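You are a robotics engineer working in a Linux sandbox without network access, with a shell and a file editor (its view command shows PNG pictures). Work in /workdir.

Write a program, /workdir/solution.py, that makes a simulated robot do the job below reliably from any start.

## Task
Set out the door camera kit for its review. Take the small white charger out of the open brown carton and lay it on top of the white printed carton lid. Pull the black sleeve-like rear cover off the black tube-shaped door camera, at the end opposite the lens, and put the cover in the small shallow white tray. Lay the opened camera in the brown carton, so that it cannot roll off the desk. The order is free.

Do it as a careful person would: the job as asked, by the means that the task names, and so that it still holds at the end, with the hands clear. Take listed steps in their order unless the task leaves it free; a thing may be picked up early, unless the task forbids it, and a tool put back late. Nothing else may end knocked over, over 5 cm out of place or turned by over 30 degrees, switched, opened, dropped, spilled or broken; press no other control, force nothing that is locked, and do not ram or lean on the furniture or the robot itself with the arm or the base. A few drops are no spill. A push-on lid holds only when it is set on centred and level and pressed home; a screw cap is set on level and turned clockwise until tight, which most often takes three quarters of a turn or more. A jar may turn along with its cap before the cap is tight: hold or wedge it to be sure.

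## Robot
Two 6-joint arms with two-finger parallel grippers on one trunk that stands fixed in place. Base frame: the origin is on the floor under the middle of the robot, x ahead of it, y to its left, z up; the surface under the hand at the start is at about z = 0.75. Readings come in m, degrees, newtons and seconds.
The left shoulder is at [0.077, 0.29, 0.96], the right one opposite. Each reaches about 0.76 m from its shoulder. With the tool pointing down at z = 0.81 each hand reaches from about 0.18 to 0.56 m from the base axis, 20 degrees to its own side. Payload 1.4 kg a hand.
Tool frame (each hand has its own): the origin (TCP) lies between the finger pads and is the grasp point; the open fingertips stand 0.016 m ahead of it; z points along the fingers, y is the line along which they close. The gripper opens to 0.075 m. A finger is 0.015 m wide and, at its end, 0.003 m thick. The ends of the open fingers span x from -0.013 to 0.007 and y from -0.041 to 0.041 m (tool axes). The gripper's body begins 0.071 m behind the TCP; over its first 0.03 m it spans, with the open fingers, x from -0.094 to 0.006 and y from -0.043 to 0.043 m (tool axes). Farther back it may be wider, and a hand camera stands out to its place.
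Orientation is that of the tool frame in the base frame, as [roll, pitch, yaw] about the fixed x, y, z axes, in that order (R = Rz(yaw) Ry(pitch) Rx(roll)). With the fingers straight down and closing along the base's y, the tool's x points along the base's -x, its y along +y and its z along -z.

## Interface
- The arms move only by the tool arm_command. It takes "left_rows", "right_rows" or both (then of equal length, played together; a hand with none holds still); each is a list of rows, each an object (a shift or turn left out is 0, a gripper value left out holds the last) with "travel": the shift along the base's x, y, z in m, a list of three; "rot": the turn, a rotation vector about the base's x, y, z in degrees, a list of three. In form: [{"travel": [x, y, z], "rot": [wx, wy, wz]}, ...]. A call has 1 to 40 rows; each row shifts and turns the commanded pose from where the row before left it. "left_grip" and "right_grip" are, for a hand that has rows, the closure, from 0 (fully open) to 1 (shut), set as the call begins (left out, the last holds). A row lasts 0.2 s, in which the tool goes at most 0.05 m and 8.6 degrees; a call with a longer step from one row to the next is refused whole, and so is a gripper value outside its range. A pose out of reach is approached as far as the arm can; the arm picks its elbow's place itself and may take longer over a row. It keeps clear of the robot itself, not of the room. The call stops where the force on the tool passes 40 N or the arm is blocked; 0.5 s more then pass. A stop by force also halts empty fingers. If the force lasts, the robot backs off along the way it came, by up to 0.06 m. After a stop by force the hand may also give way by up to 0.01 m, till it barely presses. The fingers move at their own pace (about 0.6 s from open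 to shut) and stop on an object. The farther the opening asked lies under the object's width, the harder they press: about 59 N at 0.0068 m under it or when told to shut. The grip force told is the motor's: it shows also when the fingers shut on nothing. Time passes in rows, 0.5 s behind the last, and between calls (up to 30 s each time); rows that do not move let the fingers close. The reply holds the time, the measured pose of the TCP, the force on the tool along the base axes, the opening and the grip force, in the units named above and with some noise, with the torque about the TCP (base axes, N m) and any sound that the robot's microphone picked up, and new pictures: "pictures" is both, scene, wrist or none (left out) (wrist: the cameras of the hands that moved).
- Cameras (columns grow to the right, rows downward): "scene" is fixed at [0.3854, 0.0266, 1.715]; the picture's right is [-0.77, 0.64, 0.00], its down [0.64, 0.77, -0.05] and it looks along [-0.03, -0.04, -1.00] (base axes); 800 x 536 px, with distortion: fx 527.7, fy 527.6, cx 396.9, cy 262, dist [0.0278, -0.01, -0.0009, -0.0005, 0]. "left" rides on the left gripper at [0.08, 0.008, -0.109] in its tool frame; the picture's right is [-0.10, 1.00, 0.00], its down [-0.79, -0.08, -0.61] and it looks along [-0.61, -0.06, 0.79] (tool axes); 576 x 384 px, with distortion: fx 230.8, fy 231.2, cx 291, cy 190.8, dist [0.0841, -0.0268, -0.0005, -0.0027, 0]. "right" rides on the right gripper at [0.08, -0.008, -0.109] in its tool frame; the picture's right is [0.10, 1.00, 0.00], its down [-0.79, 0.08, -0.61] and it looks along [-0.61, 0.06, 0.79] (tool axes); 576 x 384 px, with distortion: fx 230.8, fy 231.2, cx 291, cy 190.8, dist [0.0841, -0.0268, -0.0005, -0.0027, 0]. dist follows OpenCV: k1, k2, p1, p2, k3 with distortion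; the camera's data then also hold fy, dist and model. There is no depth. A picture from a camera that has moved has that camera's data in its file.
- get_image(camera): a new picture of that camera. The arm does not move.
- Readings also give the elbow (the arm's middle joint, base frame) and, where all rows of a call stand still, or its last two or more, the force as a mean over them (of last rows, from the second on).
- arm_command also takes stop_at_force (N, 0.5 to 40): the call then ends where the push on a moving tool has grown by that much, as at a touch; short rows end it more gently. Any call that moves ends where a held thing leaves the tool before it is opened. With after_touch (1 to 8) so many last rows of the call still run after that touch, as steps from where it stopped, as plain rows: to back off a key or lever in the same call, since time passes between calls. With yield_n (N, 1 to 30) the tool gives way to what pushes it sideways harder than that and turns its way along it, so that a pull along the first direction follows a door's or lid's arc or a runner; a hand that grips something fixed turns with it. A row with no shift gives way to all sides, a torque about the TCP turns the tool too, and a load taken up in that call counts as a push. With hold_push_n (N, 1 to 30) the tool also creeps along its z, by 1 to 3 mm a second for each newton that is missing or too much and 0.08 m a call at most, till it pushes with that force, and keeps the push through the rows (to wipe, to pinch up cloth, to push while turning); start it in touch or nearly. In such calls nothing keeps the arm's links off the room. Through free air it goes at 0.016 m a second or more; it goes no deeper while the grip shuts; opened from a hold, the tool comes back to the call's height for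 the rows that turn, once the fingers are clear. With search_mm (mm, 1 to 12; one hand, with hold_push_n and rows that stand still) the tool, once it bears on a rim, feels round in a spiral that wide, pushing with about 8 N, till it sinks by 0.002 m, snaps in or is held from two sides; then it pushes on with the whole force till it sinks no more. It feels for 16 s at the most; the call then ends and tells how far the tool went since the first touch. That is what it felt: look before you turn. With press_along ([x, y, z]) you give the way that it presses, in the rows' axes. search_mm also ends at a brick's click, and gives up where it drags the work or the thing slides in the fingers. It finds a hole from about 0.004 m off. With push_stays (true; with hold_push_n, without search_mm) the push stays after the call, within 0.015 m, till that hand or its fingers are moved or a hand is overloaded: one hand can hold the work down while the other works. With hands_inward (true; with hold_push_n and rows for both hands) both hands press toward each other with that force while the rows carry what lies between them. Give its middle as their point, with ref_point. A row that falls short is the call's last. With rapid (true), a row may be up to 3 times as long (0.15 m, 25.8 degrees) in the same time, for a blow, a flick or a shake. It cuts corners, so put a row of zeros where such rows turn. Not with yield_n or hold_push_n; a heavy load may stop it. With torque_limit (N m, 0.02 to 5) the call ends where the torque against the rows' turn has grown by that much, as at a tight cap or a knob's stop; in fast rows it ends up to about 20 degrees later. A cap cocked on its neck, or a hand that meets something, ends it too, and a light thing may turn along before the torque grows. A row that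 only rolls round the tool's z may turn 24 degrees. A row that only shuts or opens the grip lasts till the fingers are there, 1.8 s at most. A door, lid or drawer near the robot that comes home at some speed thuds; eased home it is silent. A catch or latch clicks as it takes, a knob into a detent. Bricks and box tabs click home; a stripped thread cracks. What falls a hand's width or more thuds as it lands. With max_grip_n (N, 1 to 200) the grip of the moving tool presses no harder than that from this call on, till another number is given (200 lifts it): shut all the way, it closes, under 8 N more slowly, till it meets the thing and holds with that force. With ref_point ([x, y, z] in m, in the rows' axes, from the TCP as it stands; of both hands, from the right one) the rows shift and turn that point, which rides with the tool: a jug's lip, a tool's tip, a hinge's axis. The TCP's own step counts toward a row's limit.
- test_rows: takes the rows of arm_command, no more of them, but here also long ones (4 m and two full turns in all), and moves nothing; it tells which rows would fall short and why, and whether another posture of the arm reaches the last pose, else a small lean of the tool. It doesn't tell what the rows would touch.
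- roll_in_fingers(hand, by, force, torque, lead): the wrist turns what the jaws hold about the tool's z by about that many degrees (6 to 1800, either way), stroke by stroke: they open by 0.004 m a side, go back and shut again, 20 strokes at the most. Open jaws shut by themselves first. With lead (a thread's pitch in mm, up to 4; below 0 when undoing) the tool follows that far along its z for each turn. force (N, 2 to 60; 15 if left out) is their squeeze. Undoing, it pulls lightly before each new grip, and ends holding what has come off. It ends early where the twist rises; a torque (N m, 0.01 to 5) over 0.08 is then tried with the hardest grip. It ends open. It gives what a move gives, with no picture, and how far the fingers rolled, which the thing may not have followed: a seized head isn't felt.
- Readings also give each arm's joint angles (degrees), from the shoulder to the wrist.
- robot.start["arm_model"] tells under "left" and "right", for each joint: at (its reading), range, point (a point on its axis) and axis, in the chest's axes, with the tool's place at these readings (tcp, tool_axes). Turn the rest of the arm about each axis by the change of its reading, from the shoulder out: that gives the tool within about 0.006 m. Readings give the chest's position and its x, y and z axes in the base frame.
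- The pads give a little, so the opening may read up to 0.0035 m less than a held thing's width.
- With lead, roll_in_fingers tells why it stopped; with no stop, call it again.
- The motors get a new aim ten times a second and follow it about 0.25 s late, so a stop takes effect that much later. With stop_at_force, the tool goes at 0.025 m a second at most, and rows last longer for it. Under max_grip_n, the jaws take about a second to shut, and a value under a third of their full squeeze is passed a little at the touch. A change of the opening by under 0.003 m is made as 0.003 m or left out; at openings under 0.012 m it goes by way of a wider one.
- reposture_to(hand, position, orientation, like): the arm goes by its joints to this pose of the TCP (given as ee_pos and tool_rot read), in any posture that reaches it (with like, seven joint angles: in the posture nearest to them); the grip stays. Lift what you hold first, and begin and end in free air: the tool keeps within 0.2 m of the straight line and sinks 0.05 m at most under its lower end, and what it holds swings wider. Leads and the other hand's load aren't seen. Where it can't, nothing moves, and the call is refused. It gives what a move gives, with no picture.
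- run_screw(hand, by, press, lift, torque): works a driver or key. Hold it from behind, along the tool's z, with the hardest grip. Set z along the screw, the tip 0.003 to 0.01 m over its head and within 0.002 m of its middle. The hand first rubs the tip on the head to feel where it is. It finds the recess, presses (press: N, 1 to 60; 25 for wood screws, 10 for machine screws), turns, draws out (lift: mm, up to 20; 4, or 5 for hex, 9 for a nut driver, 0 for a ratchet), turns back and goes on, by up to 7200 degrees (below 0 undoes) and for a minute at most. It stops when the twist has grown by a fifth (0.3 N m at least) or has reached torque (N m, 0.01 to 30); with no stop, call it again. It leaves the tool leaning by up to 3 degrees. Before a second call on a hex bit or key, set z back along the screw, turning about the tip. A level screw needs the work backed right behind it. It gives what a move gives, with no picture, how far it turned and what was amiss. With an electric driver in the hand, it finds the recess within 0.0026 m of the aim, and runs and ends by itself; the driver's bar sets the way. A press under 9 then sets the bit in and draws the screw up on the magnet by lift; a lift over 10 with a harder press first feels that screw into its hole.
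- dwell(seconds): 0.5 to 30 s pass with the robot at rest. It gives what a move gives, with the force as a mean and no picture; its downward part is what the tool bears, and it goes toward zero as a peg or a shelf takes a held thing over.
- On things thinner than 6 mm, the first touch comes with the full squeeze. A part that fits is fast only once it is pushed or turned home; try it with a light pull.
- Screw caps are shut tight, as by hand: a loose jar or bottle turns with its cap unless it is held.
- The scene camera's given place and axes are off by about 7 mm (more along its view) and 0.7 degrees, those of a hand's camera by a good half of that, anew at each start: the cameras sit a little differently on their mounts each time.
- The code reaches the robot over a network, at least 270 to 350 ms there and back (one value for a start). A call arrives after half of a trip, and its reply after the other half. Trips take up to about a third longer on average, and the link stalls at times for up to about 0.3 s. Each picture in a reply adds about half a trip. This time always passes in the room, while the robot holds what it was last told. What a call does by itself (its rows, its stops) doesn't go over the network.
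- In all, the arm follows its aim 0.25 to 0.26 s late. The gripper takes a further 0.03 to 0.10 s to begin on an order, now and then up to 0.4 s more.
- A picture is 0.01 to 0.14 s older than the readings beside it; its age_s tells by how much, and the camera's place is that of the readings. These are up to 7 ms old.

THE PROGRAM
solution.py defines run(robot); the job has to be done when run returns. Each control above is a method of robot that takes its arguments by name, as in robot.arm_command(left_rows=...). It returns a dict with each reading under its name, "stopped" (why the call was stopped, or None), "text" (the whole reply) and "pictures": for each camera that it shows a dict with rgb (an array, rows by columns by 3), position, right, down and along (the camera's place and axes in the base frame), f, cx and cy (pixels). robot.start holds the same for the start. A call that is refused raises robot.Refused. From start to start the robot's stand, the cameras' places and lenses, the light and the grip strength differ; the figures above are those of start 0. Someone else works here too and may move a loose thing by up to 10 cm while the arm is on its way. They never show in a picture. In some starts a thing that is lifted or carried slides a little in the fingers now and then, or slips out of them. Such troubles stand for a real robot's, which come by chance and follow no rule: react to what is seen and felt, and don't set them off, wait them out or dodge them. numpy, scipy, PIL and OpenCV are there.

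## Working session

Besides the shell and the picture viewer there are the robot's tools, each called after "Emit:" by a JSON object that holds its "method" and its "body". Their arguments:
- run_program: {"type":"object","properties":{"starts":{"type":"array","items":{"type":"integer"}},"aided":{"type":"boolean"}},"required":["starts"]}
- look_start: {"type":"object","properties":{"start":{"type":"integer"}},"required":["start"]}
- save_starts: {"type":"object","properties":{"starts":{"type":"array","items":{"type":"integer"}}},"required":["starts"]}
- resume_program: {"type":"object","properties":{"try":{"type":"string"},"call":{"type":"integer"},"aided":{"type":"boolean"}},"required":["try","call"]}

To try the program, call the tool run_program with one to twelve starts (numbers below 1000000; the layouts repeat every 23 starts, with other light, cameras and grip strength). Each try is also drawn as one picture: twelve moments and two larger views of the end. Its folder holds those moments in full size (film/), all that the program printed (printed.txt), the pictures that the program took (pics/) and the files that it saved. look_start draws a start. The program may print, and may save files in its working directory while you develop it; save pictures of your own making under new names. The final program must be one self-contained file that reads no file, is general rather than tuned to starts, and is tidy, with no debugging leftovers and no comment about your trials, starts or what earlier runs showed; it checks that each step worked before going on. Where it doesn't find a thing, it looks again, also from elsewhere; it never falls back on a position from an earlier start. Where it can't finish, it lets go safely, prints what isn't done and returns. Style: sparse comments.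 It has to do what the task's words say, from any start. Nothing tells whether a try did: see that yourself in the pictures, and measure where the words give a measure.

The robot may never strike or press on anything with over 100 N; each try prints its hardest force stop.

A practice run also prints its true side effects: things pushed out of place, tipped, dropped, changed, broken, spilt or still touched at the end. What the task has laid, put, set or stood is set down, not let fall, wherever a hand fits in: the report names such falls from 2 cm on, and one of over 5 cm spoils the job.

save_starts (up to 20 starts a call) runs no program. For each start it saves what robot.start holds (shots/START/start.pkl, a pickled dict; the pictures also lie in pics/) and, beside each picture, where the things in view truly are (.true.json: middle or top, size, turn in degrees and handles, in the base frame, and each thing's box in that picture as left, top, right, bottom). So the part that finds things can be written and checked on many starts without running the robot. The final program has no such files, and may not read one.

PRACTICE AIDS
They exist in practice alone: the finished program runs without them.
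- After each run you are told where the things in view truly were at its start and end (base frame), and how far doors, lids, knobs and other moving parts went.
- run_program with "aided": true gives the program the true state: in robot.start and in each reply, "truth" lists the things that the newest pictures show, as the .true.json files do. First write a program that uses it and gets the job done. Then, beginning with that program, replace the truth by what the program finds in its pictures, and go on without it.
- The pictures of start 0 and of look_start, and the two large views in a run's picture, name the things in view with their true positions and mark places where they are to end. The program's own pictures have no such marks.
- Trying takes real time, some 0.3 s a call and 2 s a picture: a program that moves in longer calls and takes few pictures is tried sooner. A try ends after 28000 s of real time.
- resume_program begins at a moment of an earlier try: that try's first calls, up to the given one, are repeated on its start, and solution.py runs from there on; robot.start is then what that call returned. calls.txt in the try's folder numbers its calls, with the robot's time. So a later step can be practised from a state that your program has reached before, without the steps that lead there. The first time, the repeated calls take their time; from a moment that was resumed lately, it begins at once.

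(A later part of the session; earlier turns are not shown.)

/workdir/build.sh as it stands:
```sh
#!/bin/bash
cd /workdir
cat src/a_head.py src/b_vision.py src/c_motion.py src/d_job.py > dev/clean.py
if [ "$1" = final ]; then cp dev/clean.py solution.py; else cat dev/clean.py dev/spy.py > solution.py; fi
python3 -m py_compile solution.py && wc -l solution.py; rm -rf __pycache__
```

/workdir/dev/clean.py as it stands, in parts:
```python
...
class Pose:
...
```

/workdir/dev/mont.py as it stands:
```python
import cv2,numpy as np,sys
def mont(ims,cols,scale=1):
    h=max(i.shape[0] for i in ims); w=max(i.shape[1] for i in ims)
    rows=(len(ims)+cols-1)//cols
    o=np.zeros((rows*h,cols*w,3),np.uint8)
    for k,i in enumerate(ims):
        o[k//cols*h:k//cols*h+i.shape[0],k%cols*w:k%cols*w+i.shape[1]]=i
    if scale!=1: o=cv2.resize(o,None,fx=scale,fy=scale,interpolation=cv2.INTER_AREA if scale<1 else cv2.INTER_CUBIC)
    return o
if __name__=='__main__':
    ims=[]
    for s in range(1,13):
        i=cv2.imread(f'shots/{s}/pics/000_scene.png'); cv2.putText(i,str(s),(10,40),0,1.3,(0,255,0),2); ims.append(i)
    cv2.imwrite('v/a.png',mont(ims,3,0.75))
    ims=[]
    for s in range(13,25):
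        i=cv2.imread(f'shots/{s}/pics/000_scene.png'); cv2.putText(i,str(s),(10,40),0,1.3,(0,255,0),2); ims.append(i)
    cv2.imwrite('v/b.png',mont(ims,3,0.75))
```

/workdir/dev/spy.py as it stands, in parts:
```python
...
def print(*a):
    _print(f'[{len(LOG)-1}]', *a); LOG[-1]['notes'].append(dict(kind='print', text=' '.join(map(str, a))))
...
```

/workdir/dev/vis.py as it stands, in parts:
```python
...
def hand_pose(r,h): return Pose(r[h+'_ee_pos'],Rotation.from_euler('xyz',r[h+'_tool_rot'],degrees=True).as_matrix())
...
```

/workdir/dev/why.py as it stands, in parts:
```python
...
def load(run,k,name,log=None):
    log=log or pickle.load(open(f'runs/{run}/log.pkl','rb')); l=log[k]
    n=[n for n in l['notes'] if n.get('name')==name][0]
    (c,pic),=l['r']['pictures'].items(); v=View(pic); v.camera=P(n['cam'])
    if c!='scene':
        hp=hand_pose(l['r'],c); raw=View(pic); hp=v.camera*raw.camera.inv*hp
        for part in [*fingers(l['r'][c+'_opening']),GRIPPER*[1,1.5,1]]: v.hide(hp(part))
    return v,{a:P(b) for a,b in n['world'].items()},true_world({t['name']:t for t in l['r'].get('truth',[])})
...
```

Emit:
{"method": "run_program", "body": {"starts": [3,60,61,63,62,47,65,66], "aided": true}}

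```text
start 3: the program ran to its end; ended at 271 s after 122 calls; force stops 54, the hardest at 40 N; side effects: charger was dropped, not set down; picture: runs/030_start3/film.png
truly, at the start (base frame, m): usb charger middle [0.539, 0.111, 0.779], turned -135.0 degrees; carton lid middle [0.29, -0.106, 0.761], turned -135.0 degrees; door camera middle [0.467, -0.018, 0.767], turned 131.0 degrees; camera carton middle [0.551, 0.1, 0.775], turned -135.0 degrees; fisheye lens middle [0.437, -0.047, 0.765], turned -19.0 degrees; focus ring middle [0.444, -0.04, 0.765], turned to 60.0 degrees (shut 0.0, open 120.0); camera antenna middle [0.441, -0.026, 0.757], turned to 0.9 degrees (shut 0.0, open 90.0); rear cover middle [0.485, -0.002, 0.769], turned 131.0 degrees; parts tray middle [0.587, -0.134, 0.755], turned -135.0 degrees; usb cable middle [0.651, -0.251, 0.755]; twist tie middle [0.659, -0.252, 0.756]; power bank middle [0.294, -0.514, 0.761], turned -65.0 degrees
truly, at the end (base frame, m): usb charger middle [0.53, 0.067, 0.762], turned -88.0 degrees; carton lid middle [0.29, -0.106, 0.761], turned -135.0 degrees; door camera middle [0.467, -0.018, 0.767], turned 131.0 degrees; camera carton middle [0.539, 0.096, 0.775], turned -124.0 degrees; rear cover middle [0.485, -0.002, 0.769], turned 131.0 degrees; camera antenna middle [0.441, -0.026, 0.757], turned to 0.9 degrees (shut 0.0, open 90.0); focus ring middle [0.444, -0.04, 0.765], turned to 60.0 degrees (shut 0.0, open 120.0); fisheye lens middle [0.437, -0.047, 0.765], turned -19.0 degrees; power bank button middle [0.277, -0.537, 0.773], slid to -0.0 (shut 0.0, open 0.002); power bank middle [0.294, -0.514, 0.761], turned -65.0 degrees; parts tray middle [0.587, -0.134, 0.755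], turned -135.0 degrees; left mouse button middle [0.783, 0.093, 0.763], turned to -0.0 degrees (shut 0.0, open 2.0); computer mouse middle [0.786, 0.062, 0.762], turned 75.0 degrees; scroll wheel middle [0.795, 0.097, 0.764], turned to -0.0 degrees (shut 0.0, open 360.0); right mouse button middle [0.806, 0.088, 0.763], turned to -0.0 degrees (shut 0.0, open 2.0); usb cable middle [0.651, -0.251, 0.755]
truly, parts that move: focus ring turns from 0 (shut) to 120 (open) degrees: 60 at the start, 60 to 60 on the way, 60 at the end; camera antenna turns from 0 (shut) to 90 (open) degrees: 0.9 at the start, 0.9 to 0.9 on the way, 0.9 at the end; back leaf turns from 0 (shut) to 28 (open) degrees: 28 at the start, 28 to 28 on the way, 28 at the end; left mouse button turns from 0 (shut) to 2 (open) degrees: -0 at the start, -0 to -0 on the way, -0 at the end; scroll wheel turns from 0 (shut) to 360 (open) degrees: -0 at the start, -0 to -0 on the way, -0 at the end; right mouse button turns from 0 (shut) to 2 (open) degrees: -0 at the start, -0 to -0 on the way, -0 at the end; down arrow key slides from 0 (shut) to 2 (open) mm: -0 at the start, -0 to -0 on the way, -0 at the end; left arrow key slides from 0 (shut) to 2 (open) mm: -0 at the start, -0 to -0 on the way, -0 at the end
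d in row 4 (left hand): the force on the tool passed its limit at 40 N (the readings are from after the stop); the commanded pose is now the measured one.
[111] Looking again: the arm was stopped: stopped in row 4 (left hand): the force on the tool passed its limit at 40 N (the readings are from after the stop); the commanded pose is now the measured one.
[112] Looking again: the arm was stopped: stopped in row 4 (left hand): the force on the tool passed its limit at 40 N (the readings are from after the stop); the commanded pose is now the measured one.
[113] Looking again: the arm was stopped: stopped in row 4 (left hand): the force on the tool passed its limit at 40 N (the readings are from after the stop); the commanded pose is now the measured one.
[114] Looking again: the arm was stopped: stopped in row 4 (left hand): the force on the tool passed its limit at 40 N (the readings are from after the stop); the commanded pose is now the measured one.
[115] Looking again: the arm was stopped: stopped in row 6 (left hand): the force on the tool passed its limit at 40 N (the readings are from after the stop); the commanded pose is now the measured one.
[116] Looking again: the arm was stopped: stopped in row 4 (left hand): the force on the tool passed its limit at 40 N (the readings are from after the stop); the commanded pose is now the measured one.
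[117] Looking again: the arm was stopped: stopped in row 4 (left hand): the force on the tool passed its limit at 40 N (the readings are from after the stop); the commanded pose is now the measured one.
[118] Looking again: the arm was stopped: stopped in row 4 (left hand): the force on the tool passed its limit at 40 N (the readings are from after the stop); the commanded pose is now the measured one.
[119] Looking again: the arm was stopped: stopped in row 4 (left hand): the force on the tool passed its limit at 40 N (the readings are from after the stop); the commanded pose is now the measured one.
[120] Looking again: the arm was stopped: stopped in row 4 (left hand): the force on the tool passed its limit at 40 N (the readings are from after the stop); the commanded pose is now the measured one.
[121] Looking again: the arm was stopped: stopped in row 4 (left hand): the force on the tool passed its limit at 40 N (the readings are from after the stop); the commanded pose is now the measured one.
[122] Not done: the charger is not in or on the lid.
[122] Not done: the camera is not opened.
calls 123 cpu 36

start 60: the program ran to its end; ended at 184 s after 70 calls; force stops 0; side effects: none; picture: runs/030_start60/film.png
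truly, at the start (base frame, m): usb charger middle [0.539, 0.182, 0.779], turned -135.0 degrees; carton lid middle [0.29, -0.035, 0.761], turned -135.0 degrees; door camera middle [0.467, 0.052, 0.767], turned 131.0 degrees; camera carton middle [0.551, 0.171, 0.775], turned -135.0 degrees; fisheye lens middle [0.437, 0.023, 0.765], turned -19.0 degrees; focus ring middle [0.444, 0.03, 0.765], turned to 60.0 degrees (shut 0.0, open 120.0); camera antenna middle [0.441, 0.045, 0.757], turned to 0.9 degrees (shut 0.0, open 90.0); rear cover middle [0.485, 0.069, 0.769], turned 131.0 degrees; parts tray middle [0.587, -0.064, 0.755], turned -135.0 degrees; power bank middle [0.294, -0.443, 0.761], turned -65.0 degrees
truly, at the end (base frame, m): usb charger middle [0.288, -0.034, 0.783], turned 135.0 degrees; carton lid middle [0.29, -0.035, 0.761], turned -135.0 degrees; door camera middle [0.467, 0.052, 0.767], turned 131.0 degrees; camera carton middle [0.548, 0.173, 0.775], turned -134.0 degrees; power bank button middle [0.277, -0.467, 0.773], slid to -0.0 (shut 0.0, open 0.002); power bank middle [0.294, -0.443, 0.761], turned -65.0 degrees; mains switch middle [0.301, -0.66, 0.795], turned to -11.0 degrees (shut -11.0, open 11.0); pen middle [0.141, -0.693, 0.755], turned -115.0 degrees; stubby screwdriver middle [0.191, -0.785, 0.766], turned -25.0 degrees; back leaf middle [0.568, -0.519, 0.81], turned to 28.0 degrees (shut 0.0, open 28.0); caution sign middle [0.569, -0.489, 0.81], turned 179.0 degrees; usb stick middle [0.283, -0.849, 0.754], turned -105.0 degrees
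truly, parts that move: focus ring turns from 0 (shut) to 120 (open) degrees: 60 at the start, 60 to 60 on the way, 60 at the end; camera antenna turns from 0 (shut) to 90 (open) degrees: 0.9 at the start, 0.9 to 0.9 on the way, 0.9 at the end; mains switch turns from -11 (shut) to 11 (open) degrees: -11 at the start, -11 to -11 on the way, -11 at the end; back leaf turns from 0 (shut) to 28 (open) degrees: 28 at the start, 28 to 28 on the way, 28 at the end; power bank button slides from 0 (shut) to 2 (open) mm: -0 at the start, -0 to -0 on the way, -0 at the end; left mouse button turns from 0 (shut) to 2 (open) degrees: -0 at the start, -0 to -0 on the way, -0 at the end; scroll wheel turns from 0 (shut) to 360 (open) degrees: -0 at the start, -0 to -0 on the way, -0 at the end; right mouse button turns from 0 (shut) to 2 (open) degrees: -0 at the start, -0 to -0 on the way, -0 at the end
[16] Looking again: DROPPED.
[30] Looking again: DROPPED.
[44] Looking again: DROPPED.
[70] Not done: the camera is not opened.
calls 71 cpu 31

start 61: the program ran to its end; ended at 330 s after 126 calls; force stops 0; side effects: none; picture: runs/030_start61/film.png
truly, at the start (base frame, m): usb charger middle [0.575, 0.217, 0.779], turned -135.0 degrees; carton lid middle [0.325, 0.0, 0.761], turned -135.0 degrees; door camera middle [0.503, 0.088, 0.767], turned 131.0 degrees; camera carton middle [0.586, 0.206, 0.775], turned -135.0 degrees; camera antenna middle [0.477, 0.08, 0.757], turned to 0.9 degrees (shut 0.0, open 90.0); focus ring middle [0.479, 0.066, 0.765], turned to 60.0 degrees (shut 0.0, open 120.0); fisheye lens middle [0.472, 0.059, 0.765], turned -19.0 degrees; rear cover middle [0.52, 0.105, 0.769], turned 131.0 degrees; power bank middle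 [0.329, -0.408, 0.761], turned -65.0 degrees; power bank button middle [0.312, -0.431, 0.773], slid to -0.0 (shut 0.0, open 0.002); parts tray middle [0.622, -0.028, 0.755], turned -135.0 degrees
truly, at the end (base frame, m): usb charger middle [0.325, 0.004, 0.783], turned -44.0 degrees; carton lid middle [0.325, 0.0, 0.761], turned -135.0 degrees; door camera middle [0.503, 0.088, 0.767], turned 131.0 degrees; camera carton middle [0.571, 0.213, 0.775], turned -134.0 degrees; power bank button middle [0.312, -0.431, 0.773], slid to -0.0 (shut 0.0, open 0.002); mains switch middle [0.337, -0.625, 0.795], turned to -11.0 degrees (shut -11.0, open 11.0); power bank middle [0.329, -0.408, 0.761], turned -65.0 degrees; pen middle [0.177, -0.658, 0.755], turned -115.0 degrees; stubby screwdriver middle [0.226, -0.749, 0.766], turned -25.0 degrees; usb stick middle [0.318, -0.813, 0.754], turned -105.0 degrees; back leaf middle [0.604, -0.484, 0.81], turned to 28.0 degrees (shut 0.0, open 28.0); caution sign middle [0.604, -0.454, 0.81], turned 179.0 degrees
truly, parts that move: camera antenna turns from 0 (shut) to 90 (open) degrees: 0.9 at the start, 0.9 to 0.9 on the way, 0.9 at the end; focus ring turns from 0 (shut) to 120 (open) degrees: 60 at the start, 60 to 60 on the way, 60 at the end; power bank button slides from 0 (shut) to 2 (open) mm: -0 at the start, -0 to -0 on the way, -0 at the end; back leaf turns from 0 (shut) to 28 (open) degrees: 28 at the start, 28 to 28 on the way, 28 at the end; left mouse button turns from 0 (shut) to 2 (open) degrees: -0 at the start, -0 to -0 on the way, -0 at the end; right mouse button turns from 0 (shut) to 2 (open) degrees: -0 at the start, -0 to -0 on the way, -0 at the end; down arrow key slides from 0 (shut) to 2 (open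) mm: -0 at the start, -0 to -0 on the way, -0 at the end; left arrow key slides from 0 (shut) to 2 (open) mm: -0 at the start, -0 to -0 on the way, -0 at the end
[14] Looking again: DROPPED.
[23] Looking again: the charger does not lie under the hand as expected.
[32] Looking again: the charger does not lie under the hand as expected.
[41] Looking again: the charger does not lie under the hand as expected.
[50] Looking again: the charger does not lie under the hand as expected.
[59] Looking again: the charger does not lie under the hand as expected.
[75] Looking again: DROPPED.
[91] Looking again: DROPPED.
[126] Not done: the camera is not opened.
calls 127 cpu 57

start 63: the program ran to its end; ended at 401 s after 118 calls; force stops 0; side effects: charger was dropped, not set down; picture: runs/030_start63/film.png
truly, at the start (base frame, m): usb charger middle [0.575, 0.217, 0.779], turned -135.0 degrees; carton lid middle [0.325, 0.0, 0.761], turned -135.0 degrees; door camera middle [0.503, 0.088, 0.767], turned 131.0 degrees; camera carton middle [0.586, 0.206, 0.775], turned -135.0 degrees; fisheye lens middle [0.472, 0.059, 0.765], turned -19.0 degrees; focus ring middle [0.48, 0.066, 0.765], turned to 60.0 degrees (shut 0.0, open 120.0); camera antenna middle [0.477, 0.08, 0.757], turned to 0.9 degrees (shut 0.0, open 90.0); rear cover middle [0.521, 0.105, 0.769], turned 131.0 degrees; power bank middle [0.329, -0.408, 0.761], turned -65.0 degrees; power bank button middle [0.312, -0.431, 0.773], slid to -0.0 (shut 0.0, open 0.002); parts tray middle [0.622, -0.028, 0.755], turned -135.0 degrees
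truly, at the end (base frame, m): usb charger middle [0.543, 0.185, 0.762], turned -131.0 degrees; carton lid middle [0.325, 0.0, 0.761], turned -135.0 degrees; door camera middle [0.503, 0.088, 0.767], turned 131.0 degrees; camera carton middle [0.577, 0.21, 0.775], turned -135.0 degrees; power bank button middle [0.312, -0.431, 0.773], slid to -0.0 (shut 0.0, open 0.002); mains switch middle [0.336, -0.625, 0.795], turned to -11.0 degrees (shut -11.0, open 11.0); power bank middle [0.329, -0.408, 0.761], turned -65.0 degrees; pen middle [0.177, -0.658, 0.755], turned -115.0 degrees; stubby screwdriver middle [0.226, -0.75, 0.766], turned -25.0 degrees; usb stick middle [0.318, -0.813, 0.754], turned -105.0 degrees; back leaf middle [0.604, -0.484, 0.81], turned to 28.0 degrees (shut 0.0, open 28.0); caution sign middle [0.604, -0.454, 0.81], turned 179.0 degrees
truly, parts that move: focus ring turns from 0 (shut) to 120 (open) degrees: 60 at the start, 60 to 60 on the way, 60 at the end; camera antenna turns from 0 (shut) to 90 (open) degrees: 0.9 at the start, 0.9 to 0.9 on the way, 0.9 at the end; power bank button slides from 0 (shut) to 2 (open) mm: -0 at the start, -0 to -0 on the way, -0 at the end; back leaf turns from 0 (shut) to 28 (open) degrees: 28 at the start, 28 to 28 on the way, 28 at the end; left mouse button turns from 0 (shut) to 2 (open) degrees: -0 at the start, -0 to -0 on the way, -0 at the end; right mouse button turns from 0 (shut) to 2 (open) degrees: -0 at the start, -0 to -0 on the way, -0 at the end; down arrow key slides from 0 (shut) to 2 (open) mm: -0 at the start, -0 to -0 on the way, -0 at the end; left arrow key slides from 0 (shut) to 2 (open) mm: -0 at the start, -0 to -0 on the way, -0 at the end
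[16] Looking again: DROPPED.
[32] Looking again: DROPPED.
[40] Looking again: the charger is not where it was thought to be.
[57] The charger is nowhere to be seen.
[57] Looking again: the charger was not found.
[67] Looking again: the charger is not where it was thought to be.
[84] The charger is nowhere to be seen.
[84] Looking again: the charger was not found.
[94] Looking again: the charger is not where it was thought to be.
[111] The charger is nowhere to be seen.
[111] Looking again: the charger was not found.
[118] Not done: the charger is not in or on the lid.
[118] Not done: the camera is not opened.
calls 119 cpu 76

start 62: the program ran to its end; ended at 427 s after 126 calls; force stops 0; side effects: charger was dropped, not set down; picture: runs/030_start62/film.png
truly, at the start (base frame, m): usb charger middle [0.539, 0.182, 0.779], turned -135.0 degrees; carton lid middle [0.29, -0.035, 0.761], turned -135.0 degrees; door camera middle [0.467, 0.052, 0.767], turned 131.0 degrees; camera carton middle [0.551, 0.171, 0.775], turned -135.0 degrees; fisheye lens middle [0.437, 0.023, 0.765], turned -19.0 degrees; focus ring middle [0.444, 0.03, 0.765], turned to 60.0 degrees (shut 0.0, open 120.0); camera antenna middle [0.441, 0.045, 0.757], turned to 0.9 degrees (shut 0.0, open 90.0); rear cover middle [0.485, 0.069, 0.769], turned 131.0 degrees; parts tray middle [0.587, -0.064, 0.755], turned -135.0 degrees
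truly, at the end (base frame, m): usb charger middle [0.499, 0.154, 0.762], turned 33.0 degrees; carton lid middle [0.29, -0.035, 0.761], turned -135.0 degrees; door camera middle [0.467, 0.052, 0.767], turned 131.0 degrees; camera carton middle [0.536, 0.178, 0.775], turned -144.0 degrees; power bank button middle [0.277, -0.466, 0.773], slid to -0.0 (shut 0.0, open 0.002); power bank middle [0.294, -0.443, 0.761], turned -65.0 degrees; mains switch middle [0.301, -0.66, 0.795], turned to -11.0 degrees (shut -11.0, open 11.0); pen middle [0.142, -0.693, 0.755], turned -115.0 degrees; stubby screwdriver middle [0.191, -0.785, 0.766], turned -25.0 degrees; back leaf middle [0.568, -0.519, 0.81], turned to 28.0 degrees (shut 0.0, open 28.0); caution sign middle [0.569, -0.489, 0.81], turned 179.0 degrees; usb stick middle [0.283, -0.848, 0.754], turned -105.0 degrees
truly, parts that move: focus ring turns from 0 (shut) to 120 (open) degrees: 60 at the start, 60 to 60 on the way, 60 at the end; camera antenna turns from 0 (shut) to 90 (open) degrees: 0.9 at the start, 0.9 to 0.9 on the way, 0.9 at the end; back leaf turns from 0 (shut) to 28 (open) degrees: 28 at the start, 28 to 28 on the way, 28 at the end; power bank button slides from 0 (shut) to 2 (open) mm: -0 at the start, -0 to -0 on the way, -0 at the end; left mouse button turns from 0 (shut) to 2 (open) degrees: -0 at the start, -0 to -0 on the way, -0 at the end; scroll wheel turns from 0 (shut) to 360 (open) degrees: -0 at the start, -0 to -0 on the way, -0 at the end; right mouse button turns from 0 (shut) to 2 (open) degrees: -0 at the start, -0 to -0 on the way, -0 at the end; down arrow key slides from 0 (shut) to 2 (open) mm: -0 at the start, -0 to -0 on the way, -0 at the end
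[16] Looking again: DROPPED.
[30] Looking again: DROPPED.
[49] The charger is nowhere to be seen.
[49] Looking again: the charger was not found.
[68] The charger is nowhere to be seen.
[68] Looking again: the charger was not found.
[87] The charger is nowhere to be seen.
[87] Looking again: the charger was not found.
[106] The charger is nowhere to be seen.
[106] Looking again: the charger was not found.
[125] The charger is nowhere to be seen.
[126] Not done: the charger is not in or on the lid.
[126] Not done: the camera is not opened.
calls 127 cpu 71

start 47: the program ran to its end; ended at 845 s after 240 calls; force stops 0; side effects: carton was pushed out of place; charger was dropped, not set down; picture: runs/030_start47/film.png
truly, at the start (base frame, m): usb charger middle [0.539, 0.182, 0.779], turned -135.0 degrees; carton lid middle [0.29, -0.035, 0.761], turned -135.0 degrees; door camera middle [0.467, 0.052, 0.767], turned 131.0 degrees; camera carton middle [0.551, 0.171, 0.775], turned -135.0 degrees; fisheye lens middle [0.437, 0.023, 0.765], turned -19.0 degrees; focus ring middle [0.444, 0.03, 0.765], turned to 60.0 degrees (shut 0.0, open 120.0); camera antenna middle [0.441, 0.045, 0.757], turned to 0.9 degrees (shut 0.0, open 90.0); rear cover middle [0.485, 0.069, 0.769], turned 131.0 degrees; parts tray middle [0.587, -0.064, 0.755], turned -135.0 degrees; power bank middle [0.294, -0.443, 0.761], turned -65.0 degrees
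truly, at the end (base frame, m): usb charger middle [0.299, -0.027, 0.792], turned -134.0 degrees; carton lid middle [0.29, -0.035, 0.761], turned -135.0 degrees; door camera middle [0.465, 0.051, 0.767], turned 131.0 degrees; camera carton middle [0.26, -0.023, 0.797], turned 43.0 degrees; power bank button middle [0.277, -0.466, 0.773], slid to -0.0 (shut 0.0, open 0.002); power bank middle [0.294, -0.443, 0.761], turned -65.0 degrees; mains switch middle [0.301, -0.66, 0.795], turned to -11.0 degrees (shut -11.0, open 11.0); pen middle [0.142, -0.693, 0.755], turned -115.0 degrees; stubby screwdriver middle [0.191, -0.785, 0.766], turned -25.0 degrees; back leaf middle [0.568, -0.519, 0.81], turned to 28.0 degrees (shut 0.0, open 28.0); caution sign middle [0.569, -0.489, 0.81], turned 179.0 degrees; usb stick middle [0.283, -0.848, 0.754], turned -105.0 degrees
truly, parts that move: focus ring turns from 0 (shut) to 120 (open) degrees: 60 at the start, 60 to 60 on the way, 60 at the end; camera antenna turns from 0 (shut) to 90 (open) degrees: 0.9 at the start, 0.9 to 0.9 on the way, 0.9 at the end; mains switch turns from -11 (shut) to 11 (open) degrees: -11 at the start, -11 to -11 on the way, -11 at the end; back leaf turns from 0 (shut) to 28 (open) degrees: 28 at the start, 28 to 28 on the way, 28 at the end; left mouse button turns from 0 (shut) to 2 (open) degrees: -0 at the start, -0 to -0 on the way, -0 at the end; scroll wheel turns from 0 (shut) to 360 (open) degrees: -0 at the start, -0 to -0 on the way, -0 at the end; right mouse button turns from 0 (shut) to 2 (open) degrees: -0 at the start, -0 to -0 on the way, -0 at the end; power bank button slides from 0 (shut) to 2 (open) mm: -0 at the start, -0 to -0 on the way, -0 at the end
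[18] Looking again: DROPPED.
[25] Looking again: the charger does not lie under the hand as expected.
[36] Looking again: the charger does not lie under the hand as expected.
[43] Looking again: the charger does not lie under the hand as expected.
[52] Looking again: the charger does not lie under the hand as expected.
[59] Looking again: the charger does not lie under the hand as expected.
[66] Looking again: the charger does not lie under the hand as expected.
[85] Looking again: DROPPED.
[99] Looking again: DROPPED.
[108] Looking again: the charger does not lie under the hand as expected.
[117] Looking again: the charger does not lie under the hand as expected.
[126] Looking again: the charger does not lie under the hand as expected.
[152] Looking again: the charger is not seen where it was laid.
[172] The lid is nowhere to be seen.
[172] Looking again: the lid was not found.
[189] The lid is nowhere to be seen.
[189] Looking again: the lid was not found.
[222] The lid is nowhere to be seen.
[222] Looking again: the lid was not found.
[239] The lid is nowhere to be seen.
[240] Not done: the charger is not in or on the lid.
[240] Not done: the camera is not opened.
calls 241 cpu 186

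start 65: the program ran to its end; ended at 365 s after 125 calls; force stops 0; side effects: charger was dropped, not set down; picture: runs/030_start65/film.png
truly, at the start (base frame, m): usb charger middle [0.575, 0.217, 0.779], turned -135.0 degrees; carton lid middle [0.325, 0.0, 0.761], turned -135.0 degrees; door camera middle [0.503, 0.088, 0.767], turned 131.0 degrees; camera carton middle [0.586, 0.206, 0.775], turned -135.0 degrees; fisheye lens middle [0.472, 0.059, 0.765], turned -19.0 degrees; focus ring middle [0.479, 0.066, 0.765], turned to 60.0 degrees (shut 0.0, open 120.0); camera antenna middle [0.477, 0.08, 0.757], turned to 0.9 degrees (shut 0.0, open 90.0); rear cover middle [0.52, 0.105, 0.769], turned 131.0 degrees; power bank middle [0.329, -0.408, 0.761], turned -65.0 degrees; parts tray middle [0.622, -0.028, 0.755], turned -135.0 degrees
truly, at the end (base frame, m): usb charger middle [0.552, 0.18, 0.762], turned -128.0 degrees; carton lid middle [0.325, 0.0, 0.761], turned -135.0 degrees; door camera middle [0.503, 0.088, 0.767], turned 131.0 degrees; camera carton middle [0.583, 0.208, 0.775], turned -134.0 degrees; power bank button middle [0.312, -0.431, 0.773], slid to -0.0 (shut 0.0, open 0.002); mains switch middle [0.337, -0.625, 0.795], turned to -11.0 degrees (shut -11.0, open 11.0); power bank middle [0.329, -0.408, 0.761], turned -65.0 degrees; pen middle [0.177, -0.658, 0.755], turned -115.0 degrees; stubby screwdriver middle [0.226, -0.749, 0.766], turned -25.0 degrees; back leaf middle [0.604, -0.484, 0.81], turned to 28.0 degrees (shut 0.0, open 28.0); caution sign middle [0.604, -0.454, 0.81], turned 179.0 degrees
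truly, parts that move: focus ring turns from 0 (shut) to 120 (open) degrees: 60 at the start, 60 to 60 on the way, 60 at the end; camera antenna turns from 0 (shut) to 90 (open) degrees: 0.9 at the start, 0.9 to 0.9 on the way, 0.9 at the end; mains switch turns from -11 (shut) to 11 (open) degrees: -11 at the start, -11 to -11 on the way, -11 at the end; back leaf turns from 0 (shut) to 28 (open) degrees: 28 at the start, 28 to 28 on the way, 28 at the end; power bank button slides from 0 (shut) to 2 (open) mm: -0 at the start, -0 to -0 on the way, -0 at the end; left mouse button turns from 0 (shut) to 2 (open) degrees: -0 at the start, -0 to -0 on the way, -0 at the end; right mouse button turns from 0 (shut) to 2 (open) degrees: -0 at the start, -0 to -0 on the way, -0 at the end; scroll wheel turns from 0 (shut) to 360 (open) degrees: -0 at the start, -0 to -0 on the way, -0 at the end
[15] Looking again: DROPPED.
[24] Looking again: the charger does not lie under the hand as expected.
[33] Looking again: the charger does not lie under the hand as expected.
[42] Looking again: the charger does not lie under the hand as expected.
[51] Looking again: the charger does not lie under the hand as expected.
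[60] Looking again: the charger does not lie under the hand as expected.
[69] Looking again: the charger does not lie under the hand as expected.
[78] Looking again: the charger does not lie under the hand as expected.
[87] Looking again: the charger does not lie under the hand as expected.
[96] Looking again: the charger does not lie under the hand as expected.
[105] Looking again: the charger does not lie under the hand as expected.
[114] Looking again: the charger does not lie under the hand as expected.
[123] Looking again: the charger does not lie under the hand as expected.
[125] Not done: the charger is not in or on the lid.
[125] Not done: the camera is not opened.
calls 126 cpu 70

start 66: the program ran to its end; ended at 242 s after 93 calls; force stops 0; side effects: none; picture: runs/030_start66/film.png
truly, at the start (base frame, m): usb charger middle [0.575, 0.217, 0.779], turned -135.0 degrees; carton lid middle [0.325, 0.0, 0.761], turned -135.0 degrees; door camera middle [0.503, 0.088, 0.767], turned 131.0 degrees; camera carton middle [0.586, 0.206, 0.775], turned -135.0 degrees; camera antenna middle [0.477, 0.08, 0.757], turned to 0.9 degrees (shut 0.0, open 90.0); focus ring middle [0.48, 0.066, 0.765], turned to 60.0 degrees (shut 0.0, open 120.0); fisheye lens middle [0.472, 0.059, 0.765], turned -19.0 degrees; rear cover middle [0.521, 0.105, 0.769], turned 131.0 degrees; power bank middle [0.329, -0.408, 0.761], turned -65.0 degrees; power bank button middle [0.312, -0.431, 0.773], slid to -0.0 (shut 0.0, open 0.002)
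truly, at the end (base frame, m): usb charger middle [0.323, 0.002, 0.783], turned 135.0 degrees; carton lid middle [0.325, -0.001, 0.761], turned -135.0 degrees; door camera middle [0.503, 0.088, 0.767], turned 131.0 degrees; camera carton middle [0.584, 0.214, 0.775], turned -138.0 degrees; power bank button middle [0.312, -0.431, 0.773], slid to -0.0 (shut 0.0, open 0.002); mains switch middle [0.336, -0.625, 0.795], turned to -11.0 degrees (shut -11.0, open 11.0); power bank middle [0.329, -0.408, 0.761], turned -65.0 degrees; pen middle [0.177, -0.658, 0.755], turned -115.0 degrees; stubby screwdriver middle [0.226, -0.75, 0.766], turned -25.0 degrees; usb stick middle [0.318, -0.813, 0.754], turned -105.0 degrees; back leaf middle [0.604, -0.484, 0.81], turned to 28.0 degrees (shut 0.0, open 28.0); caution sign middle [0.604, -0.454, 0.81], turned 179.0 degrees
truly, parts that move: camera antenna turns from 0 (shut) to 90 (open) degrees: 0.9 at the start, 0.9 to 0.9 on the way, 0.9 at the end; focus ring turns from 0 (shut) to 120 (open) degrees: 60 at the start, 60 to 60 on the way, 60 at the end; power bank button slides from 0 (shut) to 2 (open) mm: -0 at the start, -0 to -0 on the way, -0 at the end; back leaf turns from 0 (shut) to 28 (open) degrees: 28 at the start, 28 to 28 on the way, 28 at the end; left mouse button turns from 0 (shut) to 2 (open) degrees: -0 at the start, -0 to -0 on the way, -0 at the end; right mouse button turns from 0 (shut) to 2 (open) degrees: -0 at the start, -0 to -0 on the way, -0 at the end; left arrow key slides from 0 (shut) to 2 (open) mm: -0 at the start, -0 to -0 on the way, -0 at the end; right arrow key slides from 0 (shut) to 2 (open) mm: -0 at the start, -0 to -0 on the way, -0 at the end
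[14] Looking again: DROPPED.
[27] Looking again: the fingers did not get round the charger.
[36] Looking again: the charger does not lie under the hand as expected.
[51] Looking again: DROPPED.
[65] Looking again: DROPPED.
[93] Not done: the camera is not opened.
calls 94 cpu 39
```

```bash
cd /workdir && export OMP_NUM_THREADS=1 && python3 dev/lv.py 030_start3 14 72 | cut -c1-200; python3 - <<'E'
import sys; sys.path.insert(0,'dev')
from vis import *
import pickle
np.set_printoptions(precision=3,suppress=True,linewidth=200)
log=pickle.load(open('runs/030_start3/log.pkl','rb'))
k0=next(k for k,l in enumerate(log) if l['r'].get('stopped'))
for k in [*range(k0-4,k0+6),100,120]:
    l=log[k]; r=l['r']
    if 'left_ee_pos' not in r: continue
    p=hand_pose(r,'left'); a=Pose(*l['aim']['left'])
    hd,roll,dip=Rotation.from_matrix(p.R*[-1,1,-1]).as_euler('ZXY',degrees=True)
    print(k,l['tag'][-20:],p.p,f'h{hd:.0f} t{-dip:.0f} r{roll:.0f}',a.p,'read',np.round(r['left_joint angles']),r['left_wrist_force'],r['left_wrist_torque'],r['left_opening'])
E
```

```text
16   !!Looking again: DROPPED.  
18 survey/view  |carton 0.73 d[2 3 0] h-0 |lid 0.96 d[1 7 0] h-0 |tray 0.94 [ 0.587 -0.129  0.75 ] |onlid 0.00 |charge 0.91 d[2 4 1] h-2 |camera 0.82 [ 0.467 -0.012  0.767]  
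20 pick:charger/plan_grasp/confirm/inspect:charger/view  |carton 0.65 d[ 4 -21  7] h-1 |carton 0.60 d[ 7 -24  7] h-1 |charge 1.01 d[-4 -6 7] h-2  
23 pick:charger/follow/view  |charge 0.89 d[ 1 -12  7] h-2  
25 pick:charger/follow/view  |charge 0.86 d[ 2 -11  5] h0  
30   !!Looking again: DROPPED.  thud
32 survey/view  |carton 0.74 d[2 4 0] h-0 |lid 0.96 d[1 7 0] h-0 |tray 0.94 [ 0.587 -0.129  0.75 ] |onlid 0.00 |charge 0.87 d[1 4 1] h-0 |camera 0.83 [ 0.468 -0.012  0.767]  
34 pick:charger/plan_grasp/confirm/inspect:charger/view  |carton 0.64 d[ 4 -21  4] h-1 |carton 0.62 d[ 4 -21  4] h-1 |charge 0.93 d[-2 -6 6] h0  
37 pick:charger/follow/view  |charge 0.90 d[ -4 -12 10] h-0  
39 pick:charger/follow/view  |charge 0.91 d[ -5 -12  9] h-0  
46   !!Looking again: DROPPED.  
48 survey/view  |carton 0.73 d[2 4 0] h-0 |lid 0.96 d[2 7 0] h-0 |tray 0.94 [ 0.587 -0.129  0.75 ] |onlid 0.00 |charge 0.89 d[1 5 1] h-1 |camera 0.80 [ 0.468 -0.012  0.767]  
50 pick:charger/plan_grasp/confirm/inspect:charger/view  |carton 0.58 d[ 8 -20  1] h0 |carton 0.57 d[ 3 -21  5] h-1 |carton 0.59 d[ 8 -20  1] h0 |carton 0.57 d[ 3 -21  5] h-1 |charge 0.95 d[ -8 -11  3
53 pick:charger/follow/view  |charge 0.88 d[ 1 -11  6] h-2  
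55 pick:charger/follow/view  |charge 0.82 d[ 2 -11  6] h-1  
59 pick:charger/sink/settle  !!Looking again: the fingers did not get round the charger.  
61 survey/view  |carton 0.73 d[2 4 0] h-1 |lid 0.96 d[1 7 0] h-0 |tray 0.94 [ 0.587 -0.129  0.75 ] |charge 0.95 d[1 4 1] h-2 |camera 0.82 [ 0.468 -0.012  0.767]  
63 pick:charger/plan_grasp/confirm/inspect:charger/view  |carton 0.58 d[ 8 -20  2] h0 |carton 0.51 d[ 12 -21 -1] h3 |carton 0.59 d[ 3 -21  5] h-1 |carton 0.50 d[ 13 -21 -3] h2 |charge 0.96 d[-7 -9 5] 
66 pick:charger/follow/view  |charge 0.87 d[ 3 -12  6] h-2  
68 pick:charger/follow/view  |charge 0.77 d[ 8 -13  7] h-1  
69 pick:charger/sink/settle  !!Looking again: the arm was stopped: stopped in row 4 (left hand): the force on the tool passed its limit at 40 N (the readings are from after the stop); the commanded po
70 survey/stand_by  !!Looking again: the arm was stopped: stopped in row 4 (left hand): the force on the tool passed its limit at 40 N (the readings are from after the stop); the commanded pose is now
71 survey/stand_by  !!Looking again: the arm was stopped: stopped in row 4 (left hand): the force on the tool passed its limit at 40 N (the readings are from after the stop); the commanded pose is now
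65 pick:charger/settle [0.497 0.071 0.829] h-13 t4 r-6 [0.503 0.072 0.829] read [25. 67.  0. 36. 73. 85. 13.] [-0.9, -0.6, -1.1] [0.0, 0.07, 0.05] 0.0551
66 :charger/follow/view [0.498 0.07  0.83 ] h-13 t4 r-6 [0.503 0.072 0.829] read [25. 67.  0. 35. 73. 85. 13.] [-5.9, 3.0, 0.1] [0.04, -0.04, 0.0] 0.0551
67 pick:charger/settle [0.509 0.065 0.82 ] h-13 t5 r-7 [0.514 0.069 0.802] read [25. 71.  0. 28. 74. 84. 12.] [-11.4, 4.1, 3.4] [-0.02, -0.06, 0.03] 0.0551
68 :charger/follow/view [0.508 0.066 0.818] h-13 t5 r-7 [0.514 0.069 0.802] read [25. 72.  0. 28. 74. 84. 12.] [-7.7, 3.0, 3.9] [0.03, 0.11, -0.03] 0.0551
69 :charger/sink/settle [0.512 0.059 0.819] h-14 t6 r-9 [0.521 0.068 0.774] read [24. 72.  0. 28. 73. 82. 12.] [-24.0, 10.5, -3.3] [-0.13, -0.01, -0.08] 0.0551
70 survey/stand_by [0.516 0.057 0.824] h-14 t7 r-10 [0.24 0.5  0.98] read [24. 72.  0. 27. 73. 82. 11.] [0.8, -0.1, 0.4] [-0.12, -0.02, -0.01] 0.0551
71 survey/stand_by [0.518 0.055 0.827] h-14 t8 r-10 [0.24 0.5  0.98] read [24. 71.  0. 27. 72. 81. 11.] [-4.3, 1.9, -0.5] [-0.06, -0.02, 0.01] 0.0551
72 survey/stand_by [0.517 0.054 0.827] h-15 t8 r-11 [0.24 0.5  0.98] read [24. 72.  0. 27. 72. 81. 11.] [4.6, -1.3, -0.3] [-0.07, 0.03, -0.04] 0.0551
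73 survey/stand_by [0.516 0.055 0.825] h-15 t7 r-11 [0.24 0.5  0.98] read [24. 72.  0. 27. 73. 80. 11.] [-1.2, 0.6, -0.6] [-0.08, 0.04, -0.03] 0.0551
74 survey/stand_by [0.515 0.057 0.824] h-14 t7 r-11 [0.24 0.5  0.98] read [24. 72.  0. 27. 73. 80. 11.] [1.7, -0.9, 1.0] [-0.04, 0.03, -0.03] 0.0551
100 survey/stand_by [0.512 0.05  0.818] h-14 t6 r-15 [0.24 0.5  0.98] read [24. 72.  0. 28. 71. 76. 11.] [5.2, -3.1, -1.6] [0.01, -0.1, 0.01] 0.0551
120 survey/stand_by [0.511 0.051 0.809] h-14 t5 r-15 [0.24 0.5  0.98] read [24. 74.  0. 27. 72. 76. 11.] [-2.3, 0.4, -0.5] [-0.02, -0.01, 0.0] 0.0551
```

View /workdir/runs/030_start3/film.png

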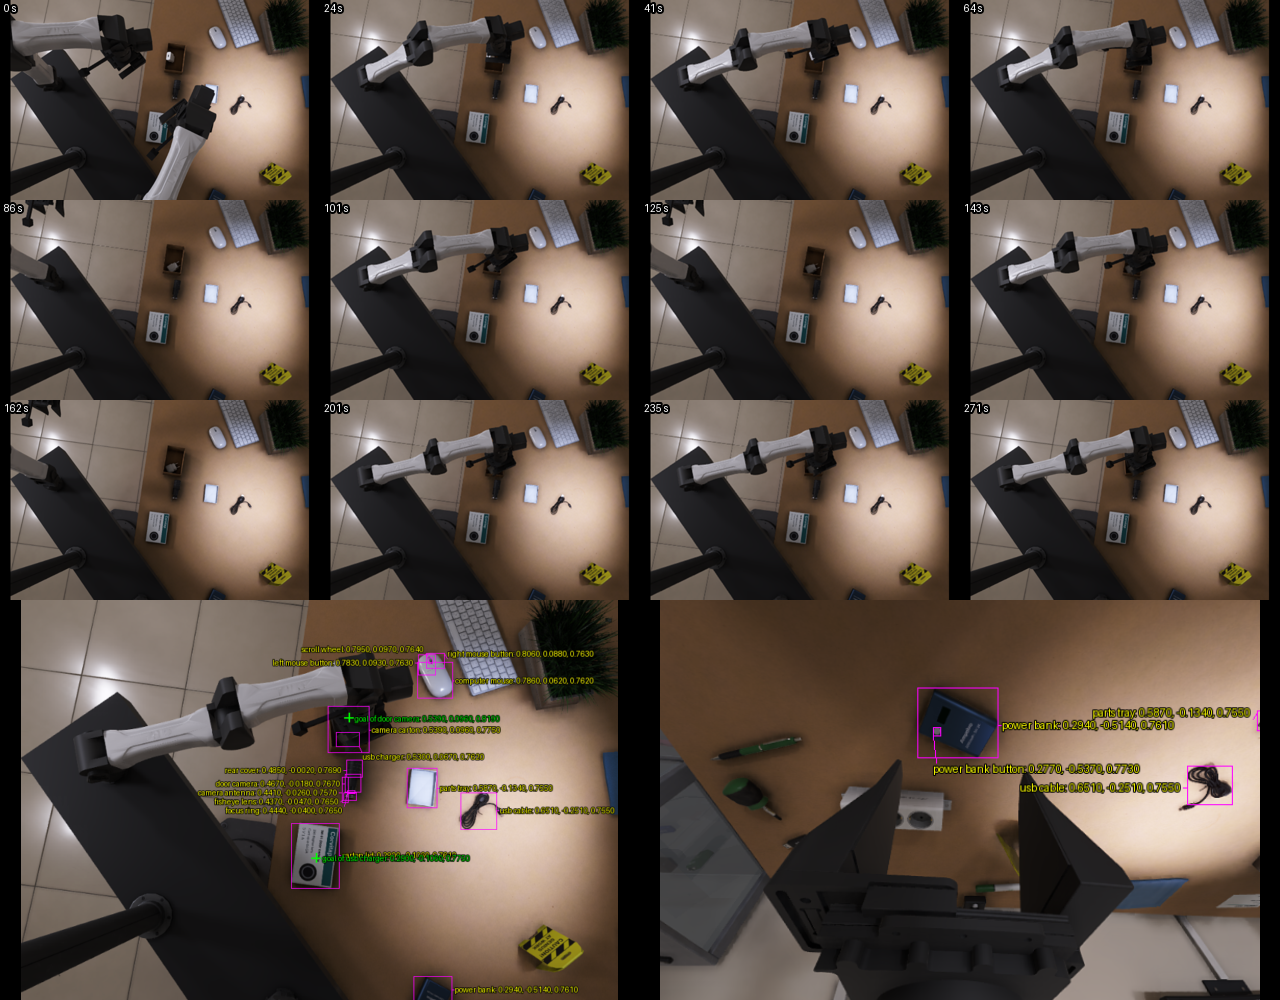

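```bash
cd /workdir && export OMP_NUM_THREADS=1 && cat dev/show.py; python3 dev/lv.py 030_start65 17 43 | cut -c1-200; cp v/a.png v/b.png; ./build.sh final; cat >> solution.py <<'E'

def run(robot):
    r = robot.start
    print(r["left_joint angles"], r["left_ee_pos"], robot.start.get("arm_model", {}).get("left"))
    p = np.array(r["left_ee_pos"]) + [-0.06, 0.03, 0.05]
    r = robot.reposture_to(hand="left", position=p.tolist(), orientation=list(r["left_tool_rot"]))
    print(r["text"])
E
```

```text
from vis import *
import pickle,sys
def P(t): return None if t is None else Pose(*t)
ims=[]
for a in sys.argv[1:]:
    run,ks=a.split(':'); log=pickle.load(open(f'runs/{run.replace("_","_start")}/log.pkl','rb'))
    for k in map(int,ks.split(',')):
        l=log[k]
        n=[n for n in l['notes'] if n.get('pose') is not None and 'cam' in n][-1]
        c=list(l['r']['pictures'])[0]; v=View(l['r']['pictures'][c]); v.camera=P(n['cam']); p=P(n['pose'])
        m=(lambda *a,n=n:(n['pts'],)) if 'pts' in n else edges(n.get('name','charger'))
        ims.append(draw(v,[(m,p,(0,255,0))],size=400,label=f"{run}:{k} {n['score']:.2f}"))
while len(ims)%4 and len(ims)>4: ims.append(ims[0]*0)
cv2.imwrite('v/a.png',np.vstack([np.hstack(ims[i:i+4]) for i in range(0,len(ims),4)]))
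17 survey/view  |carton 0.71 d[1 0 0] h-0 |lid 0.96 d[0 1 0] h-0 |tray 0.80 [ 0.622 -0.027  0.75 ] |onlid 0.00 |charge 0.93 d[0 1 1] h-2 |camera 0.85 [0.503 0.09  0.767]  
19 pick:charger/plan_grasp/confirm/inspect:charger/view  |carton 0.68 d[ 6 -6 0] h-1 |charge 1.01 d[ 1 -2 1] h-1  
22 pick:charger/follow/view  |charge 0.90 d[ 0 -1 4] h-0  
24 pick:charger/follow/view  |charge 0.41 d[-4 3 8] h3 !!Looking again: the charger does not lie under the hand as expected.  
26 survey/view  |carton 0.70 d[1 0 0] h0 |lid 0.96 d[0 1 0] h-0 |tray 0.81 [ 0.622 -0.027  0.75 ] |charge 0.99 d[0 1 1] h-3 |camera 0.85 [0.503 0.09  0.767]  
28 pick:charger/plan_grasp/confirm/inspect:charger/view  |carton 0.69 d[ 6 -6 0] h-1 |charge 1.01 d[ 1 -2 0] h-1  
31 pick:charger/follow/view  |charge 0.90 d[-2 2 7] h0  
33 pick:charger/follow/view  |charge 0.44 d[-12 11 16] h-5 !!Looking again: the charger does not lie under the hand as expected.  
35 survey/view  |carton 0.71 d[1 0 0] h-0 |lid 0.96 d[0 1 0] h-0 |tray 0.80 [ 0.622 -0.027  0.75 ] |charge 1.00 d[0 1 1] h-3 |camera 0.84 [0.503 0.09  0.767]  
37 pick:charger/plan_grasp/confirm/inspect:charger/view  |carton 0.69 d[ 6 -6 0] h-1 |charge 1.01 d[ 0 -2 0] h-0  
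40 pick:charger/follow/view  |charge 0.89 d[ 0 -1 3] h-1  
42 pick:charger/follow/view  |charge 0.41 d[ 2 -3 1] h-1 !!Looking again: the charger does not lie under the hand as expected.  
1261 solution.py
```

Emit:
{"method": "resume_program", "body": {"try": "030_start3", "call": 72}}

```text
start 3: the program ran to its end; ended at 191 s after 1 calls; force stops 4, the hardest at 40 N; side effects: charger was dropped, not set down; picture: runs/031_start3/film.png
truly, at the start (base frame, m): usb charger middle [0.539, 0.111, 0.779], turned -135.0 degrees; carton lid middle [0.29, -0.106, 0.761], turned -135.0 degrees; door camera middle [0.467, -0.018, 0.767], turned 131.0 degrees; camera carton middle [0.551, 0.1, 0.775], turned -135.0 degrees; fisheye lens middle [0.437, -0.047, 0.765], turned -19.0 degrees; focus ring middle [0.444, -0.04, 0.765], turned to 60.0 degrees (shut 0.0, open 120.0); camera antenna middle [0.441, -0.026, 0.757], turned to 0.9 degrees (shut 0.0, open 90.0); rear cover middle [0.485, -0.002, 0.769], turned 131.0 degrees; parts tray middle [0.587, -0.134, 0.755], turned -135.0 degrees; usb cable middle [0.651, -0.251, 0.755]; twist tie middle [0.659, -0.252, 0.756]; power bank middle [0.294, -0.514, 0.761], turned -65.0 degrees
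truly, at the end (base frame, m): usb charger middle [0.527, 0.066, 0.762], turned -101.0 degrees; carton lid middle [0.29, -0.106, 0.761], turned -135.0 degrees; door camera middle [0.467, -0.018, 0.767], turned 131.0 degrees; camera carton middle [0.545, 0.084, 0.775], turned -136.0 degrees; rear cover middle [0.485, -0.002, 0.769], turned 131.0 degrees; camera antenna middle [0.441, -0.026, 0.757], turned to 0.9 degrees (shut 0.0, open 90.0); focus ring middle [0.444, -0.04, 0.765], turned to 60.0 degrees (shut 0.0, open 120.0); fisheye lens middle [0.437, -0.047, 0.765], turned -19.0 degrees; power bank button middle [0.277, -0.537, 0.773], slid to -0.0 (shut 0.0, open 0.002); power bank middle [0.294, -0.514, 0.761], turned -65.0 degrees; parts tray middle [0.587, -0.134, 0.755], turned -135.0 degrees; left mouse button middle [0.783, 0.093, 0.763], turned to -0.0 degrees (shut 0.0, open 2.0); computer mouse middle [0.786, 0.062, 0.762], turned 75.0 degrees; scroll wheel middle [0.795, 0.097, 0.764], turned to -0.0 degrees (shut 0.0, open 360.0); right mouse button middle [0.806, 0.088, 0.763], turned to -0.0 degrees (shut 0.0, open 2.0); caution sign middle [0.569, -0.56, 0.81], turned 179.0 degrees
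truly, parts that move: focus ring turns from 0 (shut) to 120 (open) degrees: 60 at the start, 60 to 60 on the way, 60 at the end; camera antenna turns from 0 (shut) to 90 (open) degrees: 0.9 at the start, 0.9 to 0.9 on the way, 0.9 at the end; back leaf turns from 0 (shut) to 28 (open) degrees: 28 at the start, 28 to 28 on the way, 28 at the end; left mouse button turns from 0 (shut) to 2 (open) degrees: -0 at the start, -0 to -0 on the way, -0 at the end; scroll wheel turns from 0 (shut) to 360 (open) degrees: -0 at the start, -0 to -0 on the way, -0 at the end; right mouse button turns from 0 (shut) to 2 (open) degrees: -0 at the start, -0 to -0 on the way, -0 at the end; down arrow key slides from 0 (shut) to 2 (open) mm: -0 at the start, -0 to -0 on the way, -0 at the end; left arrow key slides from 0 (shut) to 2 (open) mm: -0 at the start, -0 to -0 on the way, -0 at the end
[24.4, 71.6, 0.0, 26.7, 72.2, 80.8, 11.2] [0.5173, 0.0546, 0.8271] {'at': [27.41, 9.23, 0.0, 91.84, 78.37, 89.59, 27.38], 'range': [[-148.0, 173.0], [-88.0, 118.0], [0.0, 0.0], [2.0, 175.0], [-88.0, 88.0], [2.0, 178.0], [-118.0, 118.0]], 'point': [[0.06, 0.3, -0.0409], [0.0777, 0.2908, 0.0], [0.0777, 0.2908, 0.0], [0.1153, 0.2713, 0.2606], [0.339, 0.1553, 0.2724], [0.3747, 0.1368, 0.1988], [0.3399, 0.1546, 0.1631]], 'axis': [[0.0, 0.0, -1.0], [0.4603, 0.8878, 0.0], [0.0, 0.0, 0.0], [0.4603, 0.8878, 0.0], [0.4603, 0.8878, 0.0], [0.8877, -0.4603, 0.0098], [-0.0055, 0.0108, 0.9999]], 'slides': [False, False, False, False, False, False, False], 'tcp': [0.2966, 0.1532, 0.0319], 'tool_axes': [[-1.0, 0.0005, -0.0055], [0.0005, 0.9999, -0.0108], [0.0055, -0.0108, -0.9999]]}
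clock: 191.0
left_ee_pos: [0.4539, 0.085, 0.868]
left_tool_rot: [-169.5, 5.4, 167.0]
left_wrist_force: [11.0, -5.5, 0.6]
left_wrist_torque: [0.04, 0.07, 0.05]
left_opening: 0.0551
left_gripper_force: 0.0
left_joint angles: [24.1, 46.1, 0.0, 65.6, 61.0, 80.7, 11.2]
left_elbow: [0.2522, 0.214, 1.1432]
right_ee_pos: [0.2399, -0.5007, 0.9793]
right_tool_rot: [-179.9, 10.2, 135.0]
right_wrist_force: [1.5, 0.1, -0.9]
right_wrist_torque: [-0.02, 0.01, 0.02]
right_opening: 0.075
right_gripper_force: 0.1
right_joint angles: [-47.9, -0.4, 0.0, 104.2, 66.0, 89.5, -2.9]
right_elbow: [0.072, -0.3141, 1.224]
chest position: [0.0, -0.0, 0.9601]
chest axes: [[1.0, 0.0, 0.0], [0.0, 1.0, 0.0], [0.0, 0.0, 1.0]]
stops so far: 4, the hardest at 40 N
```

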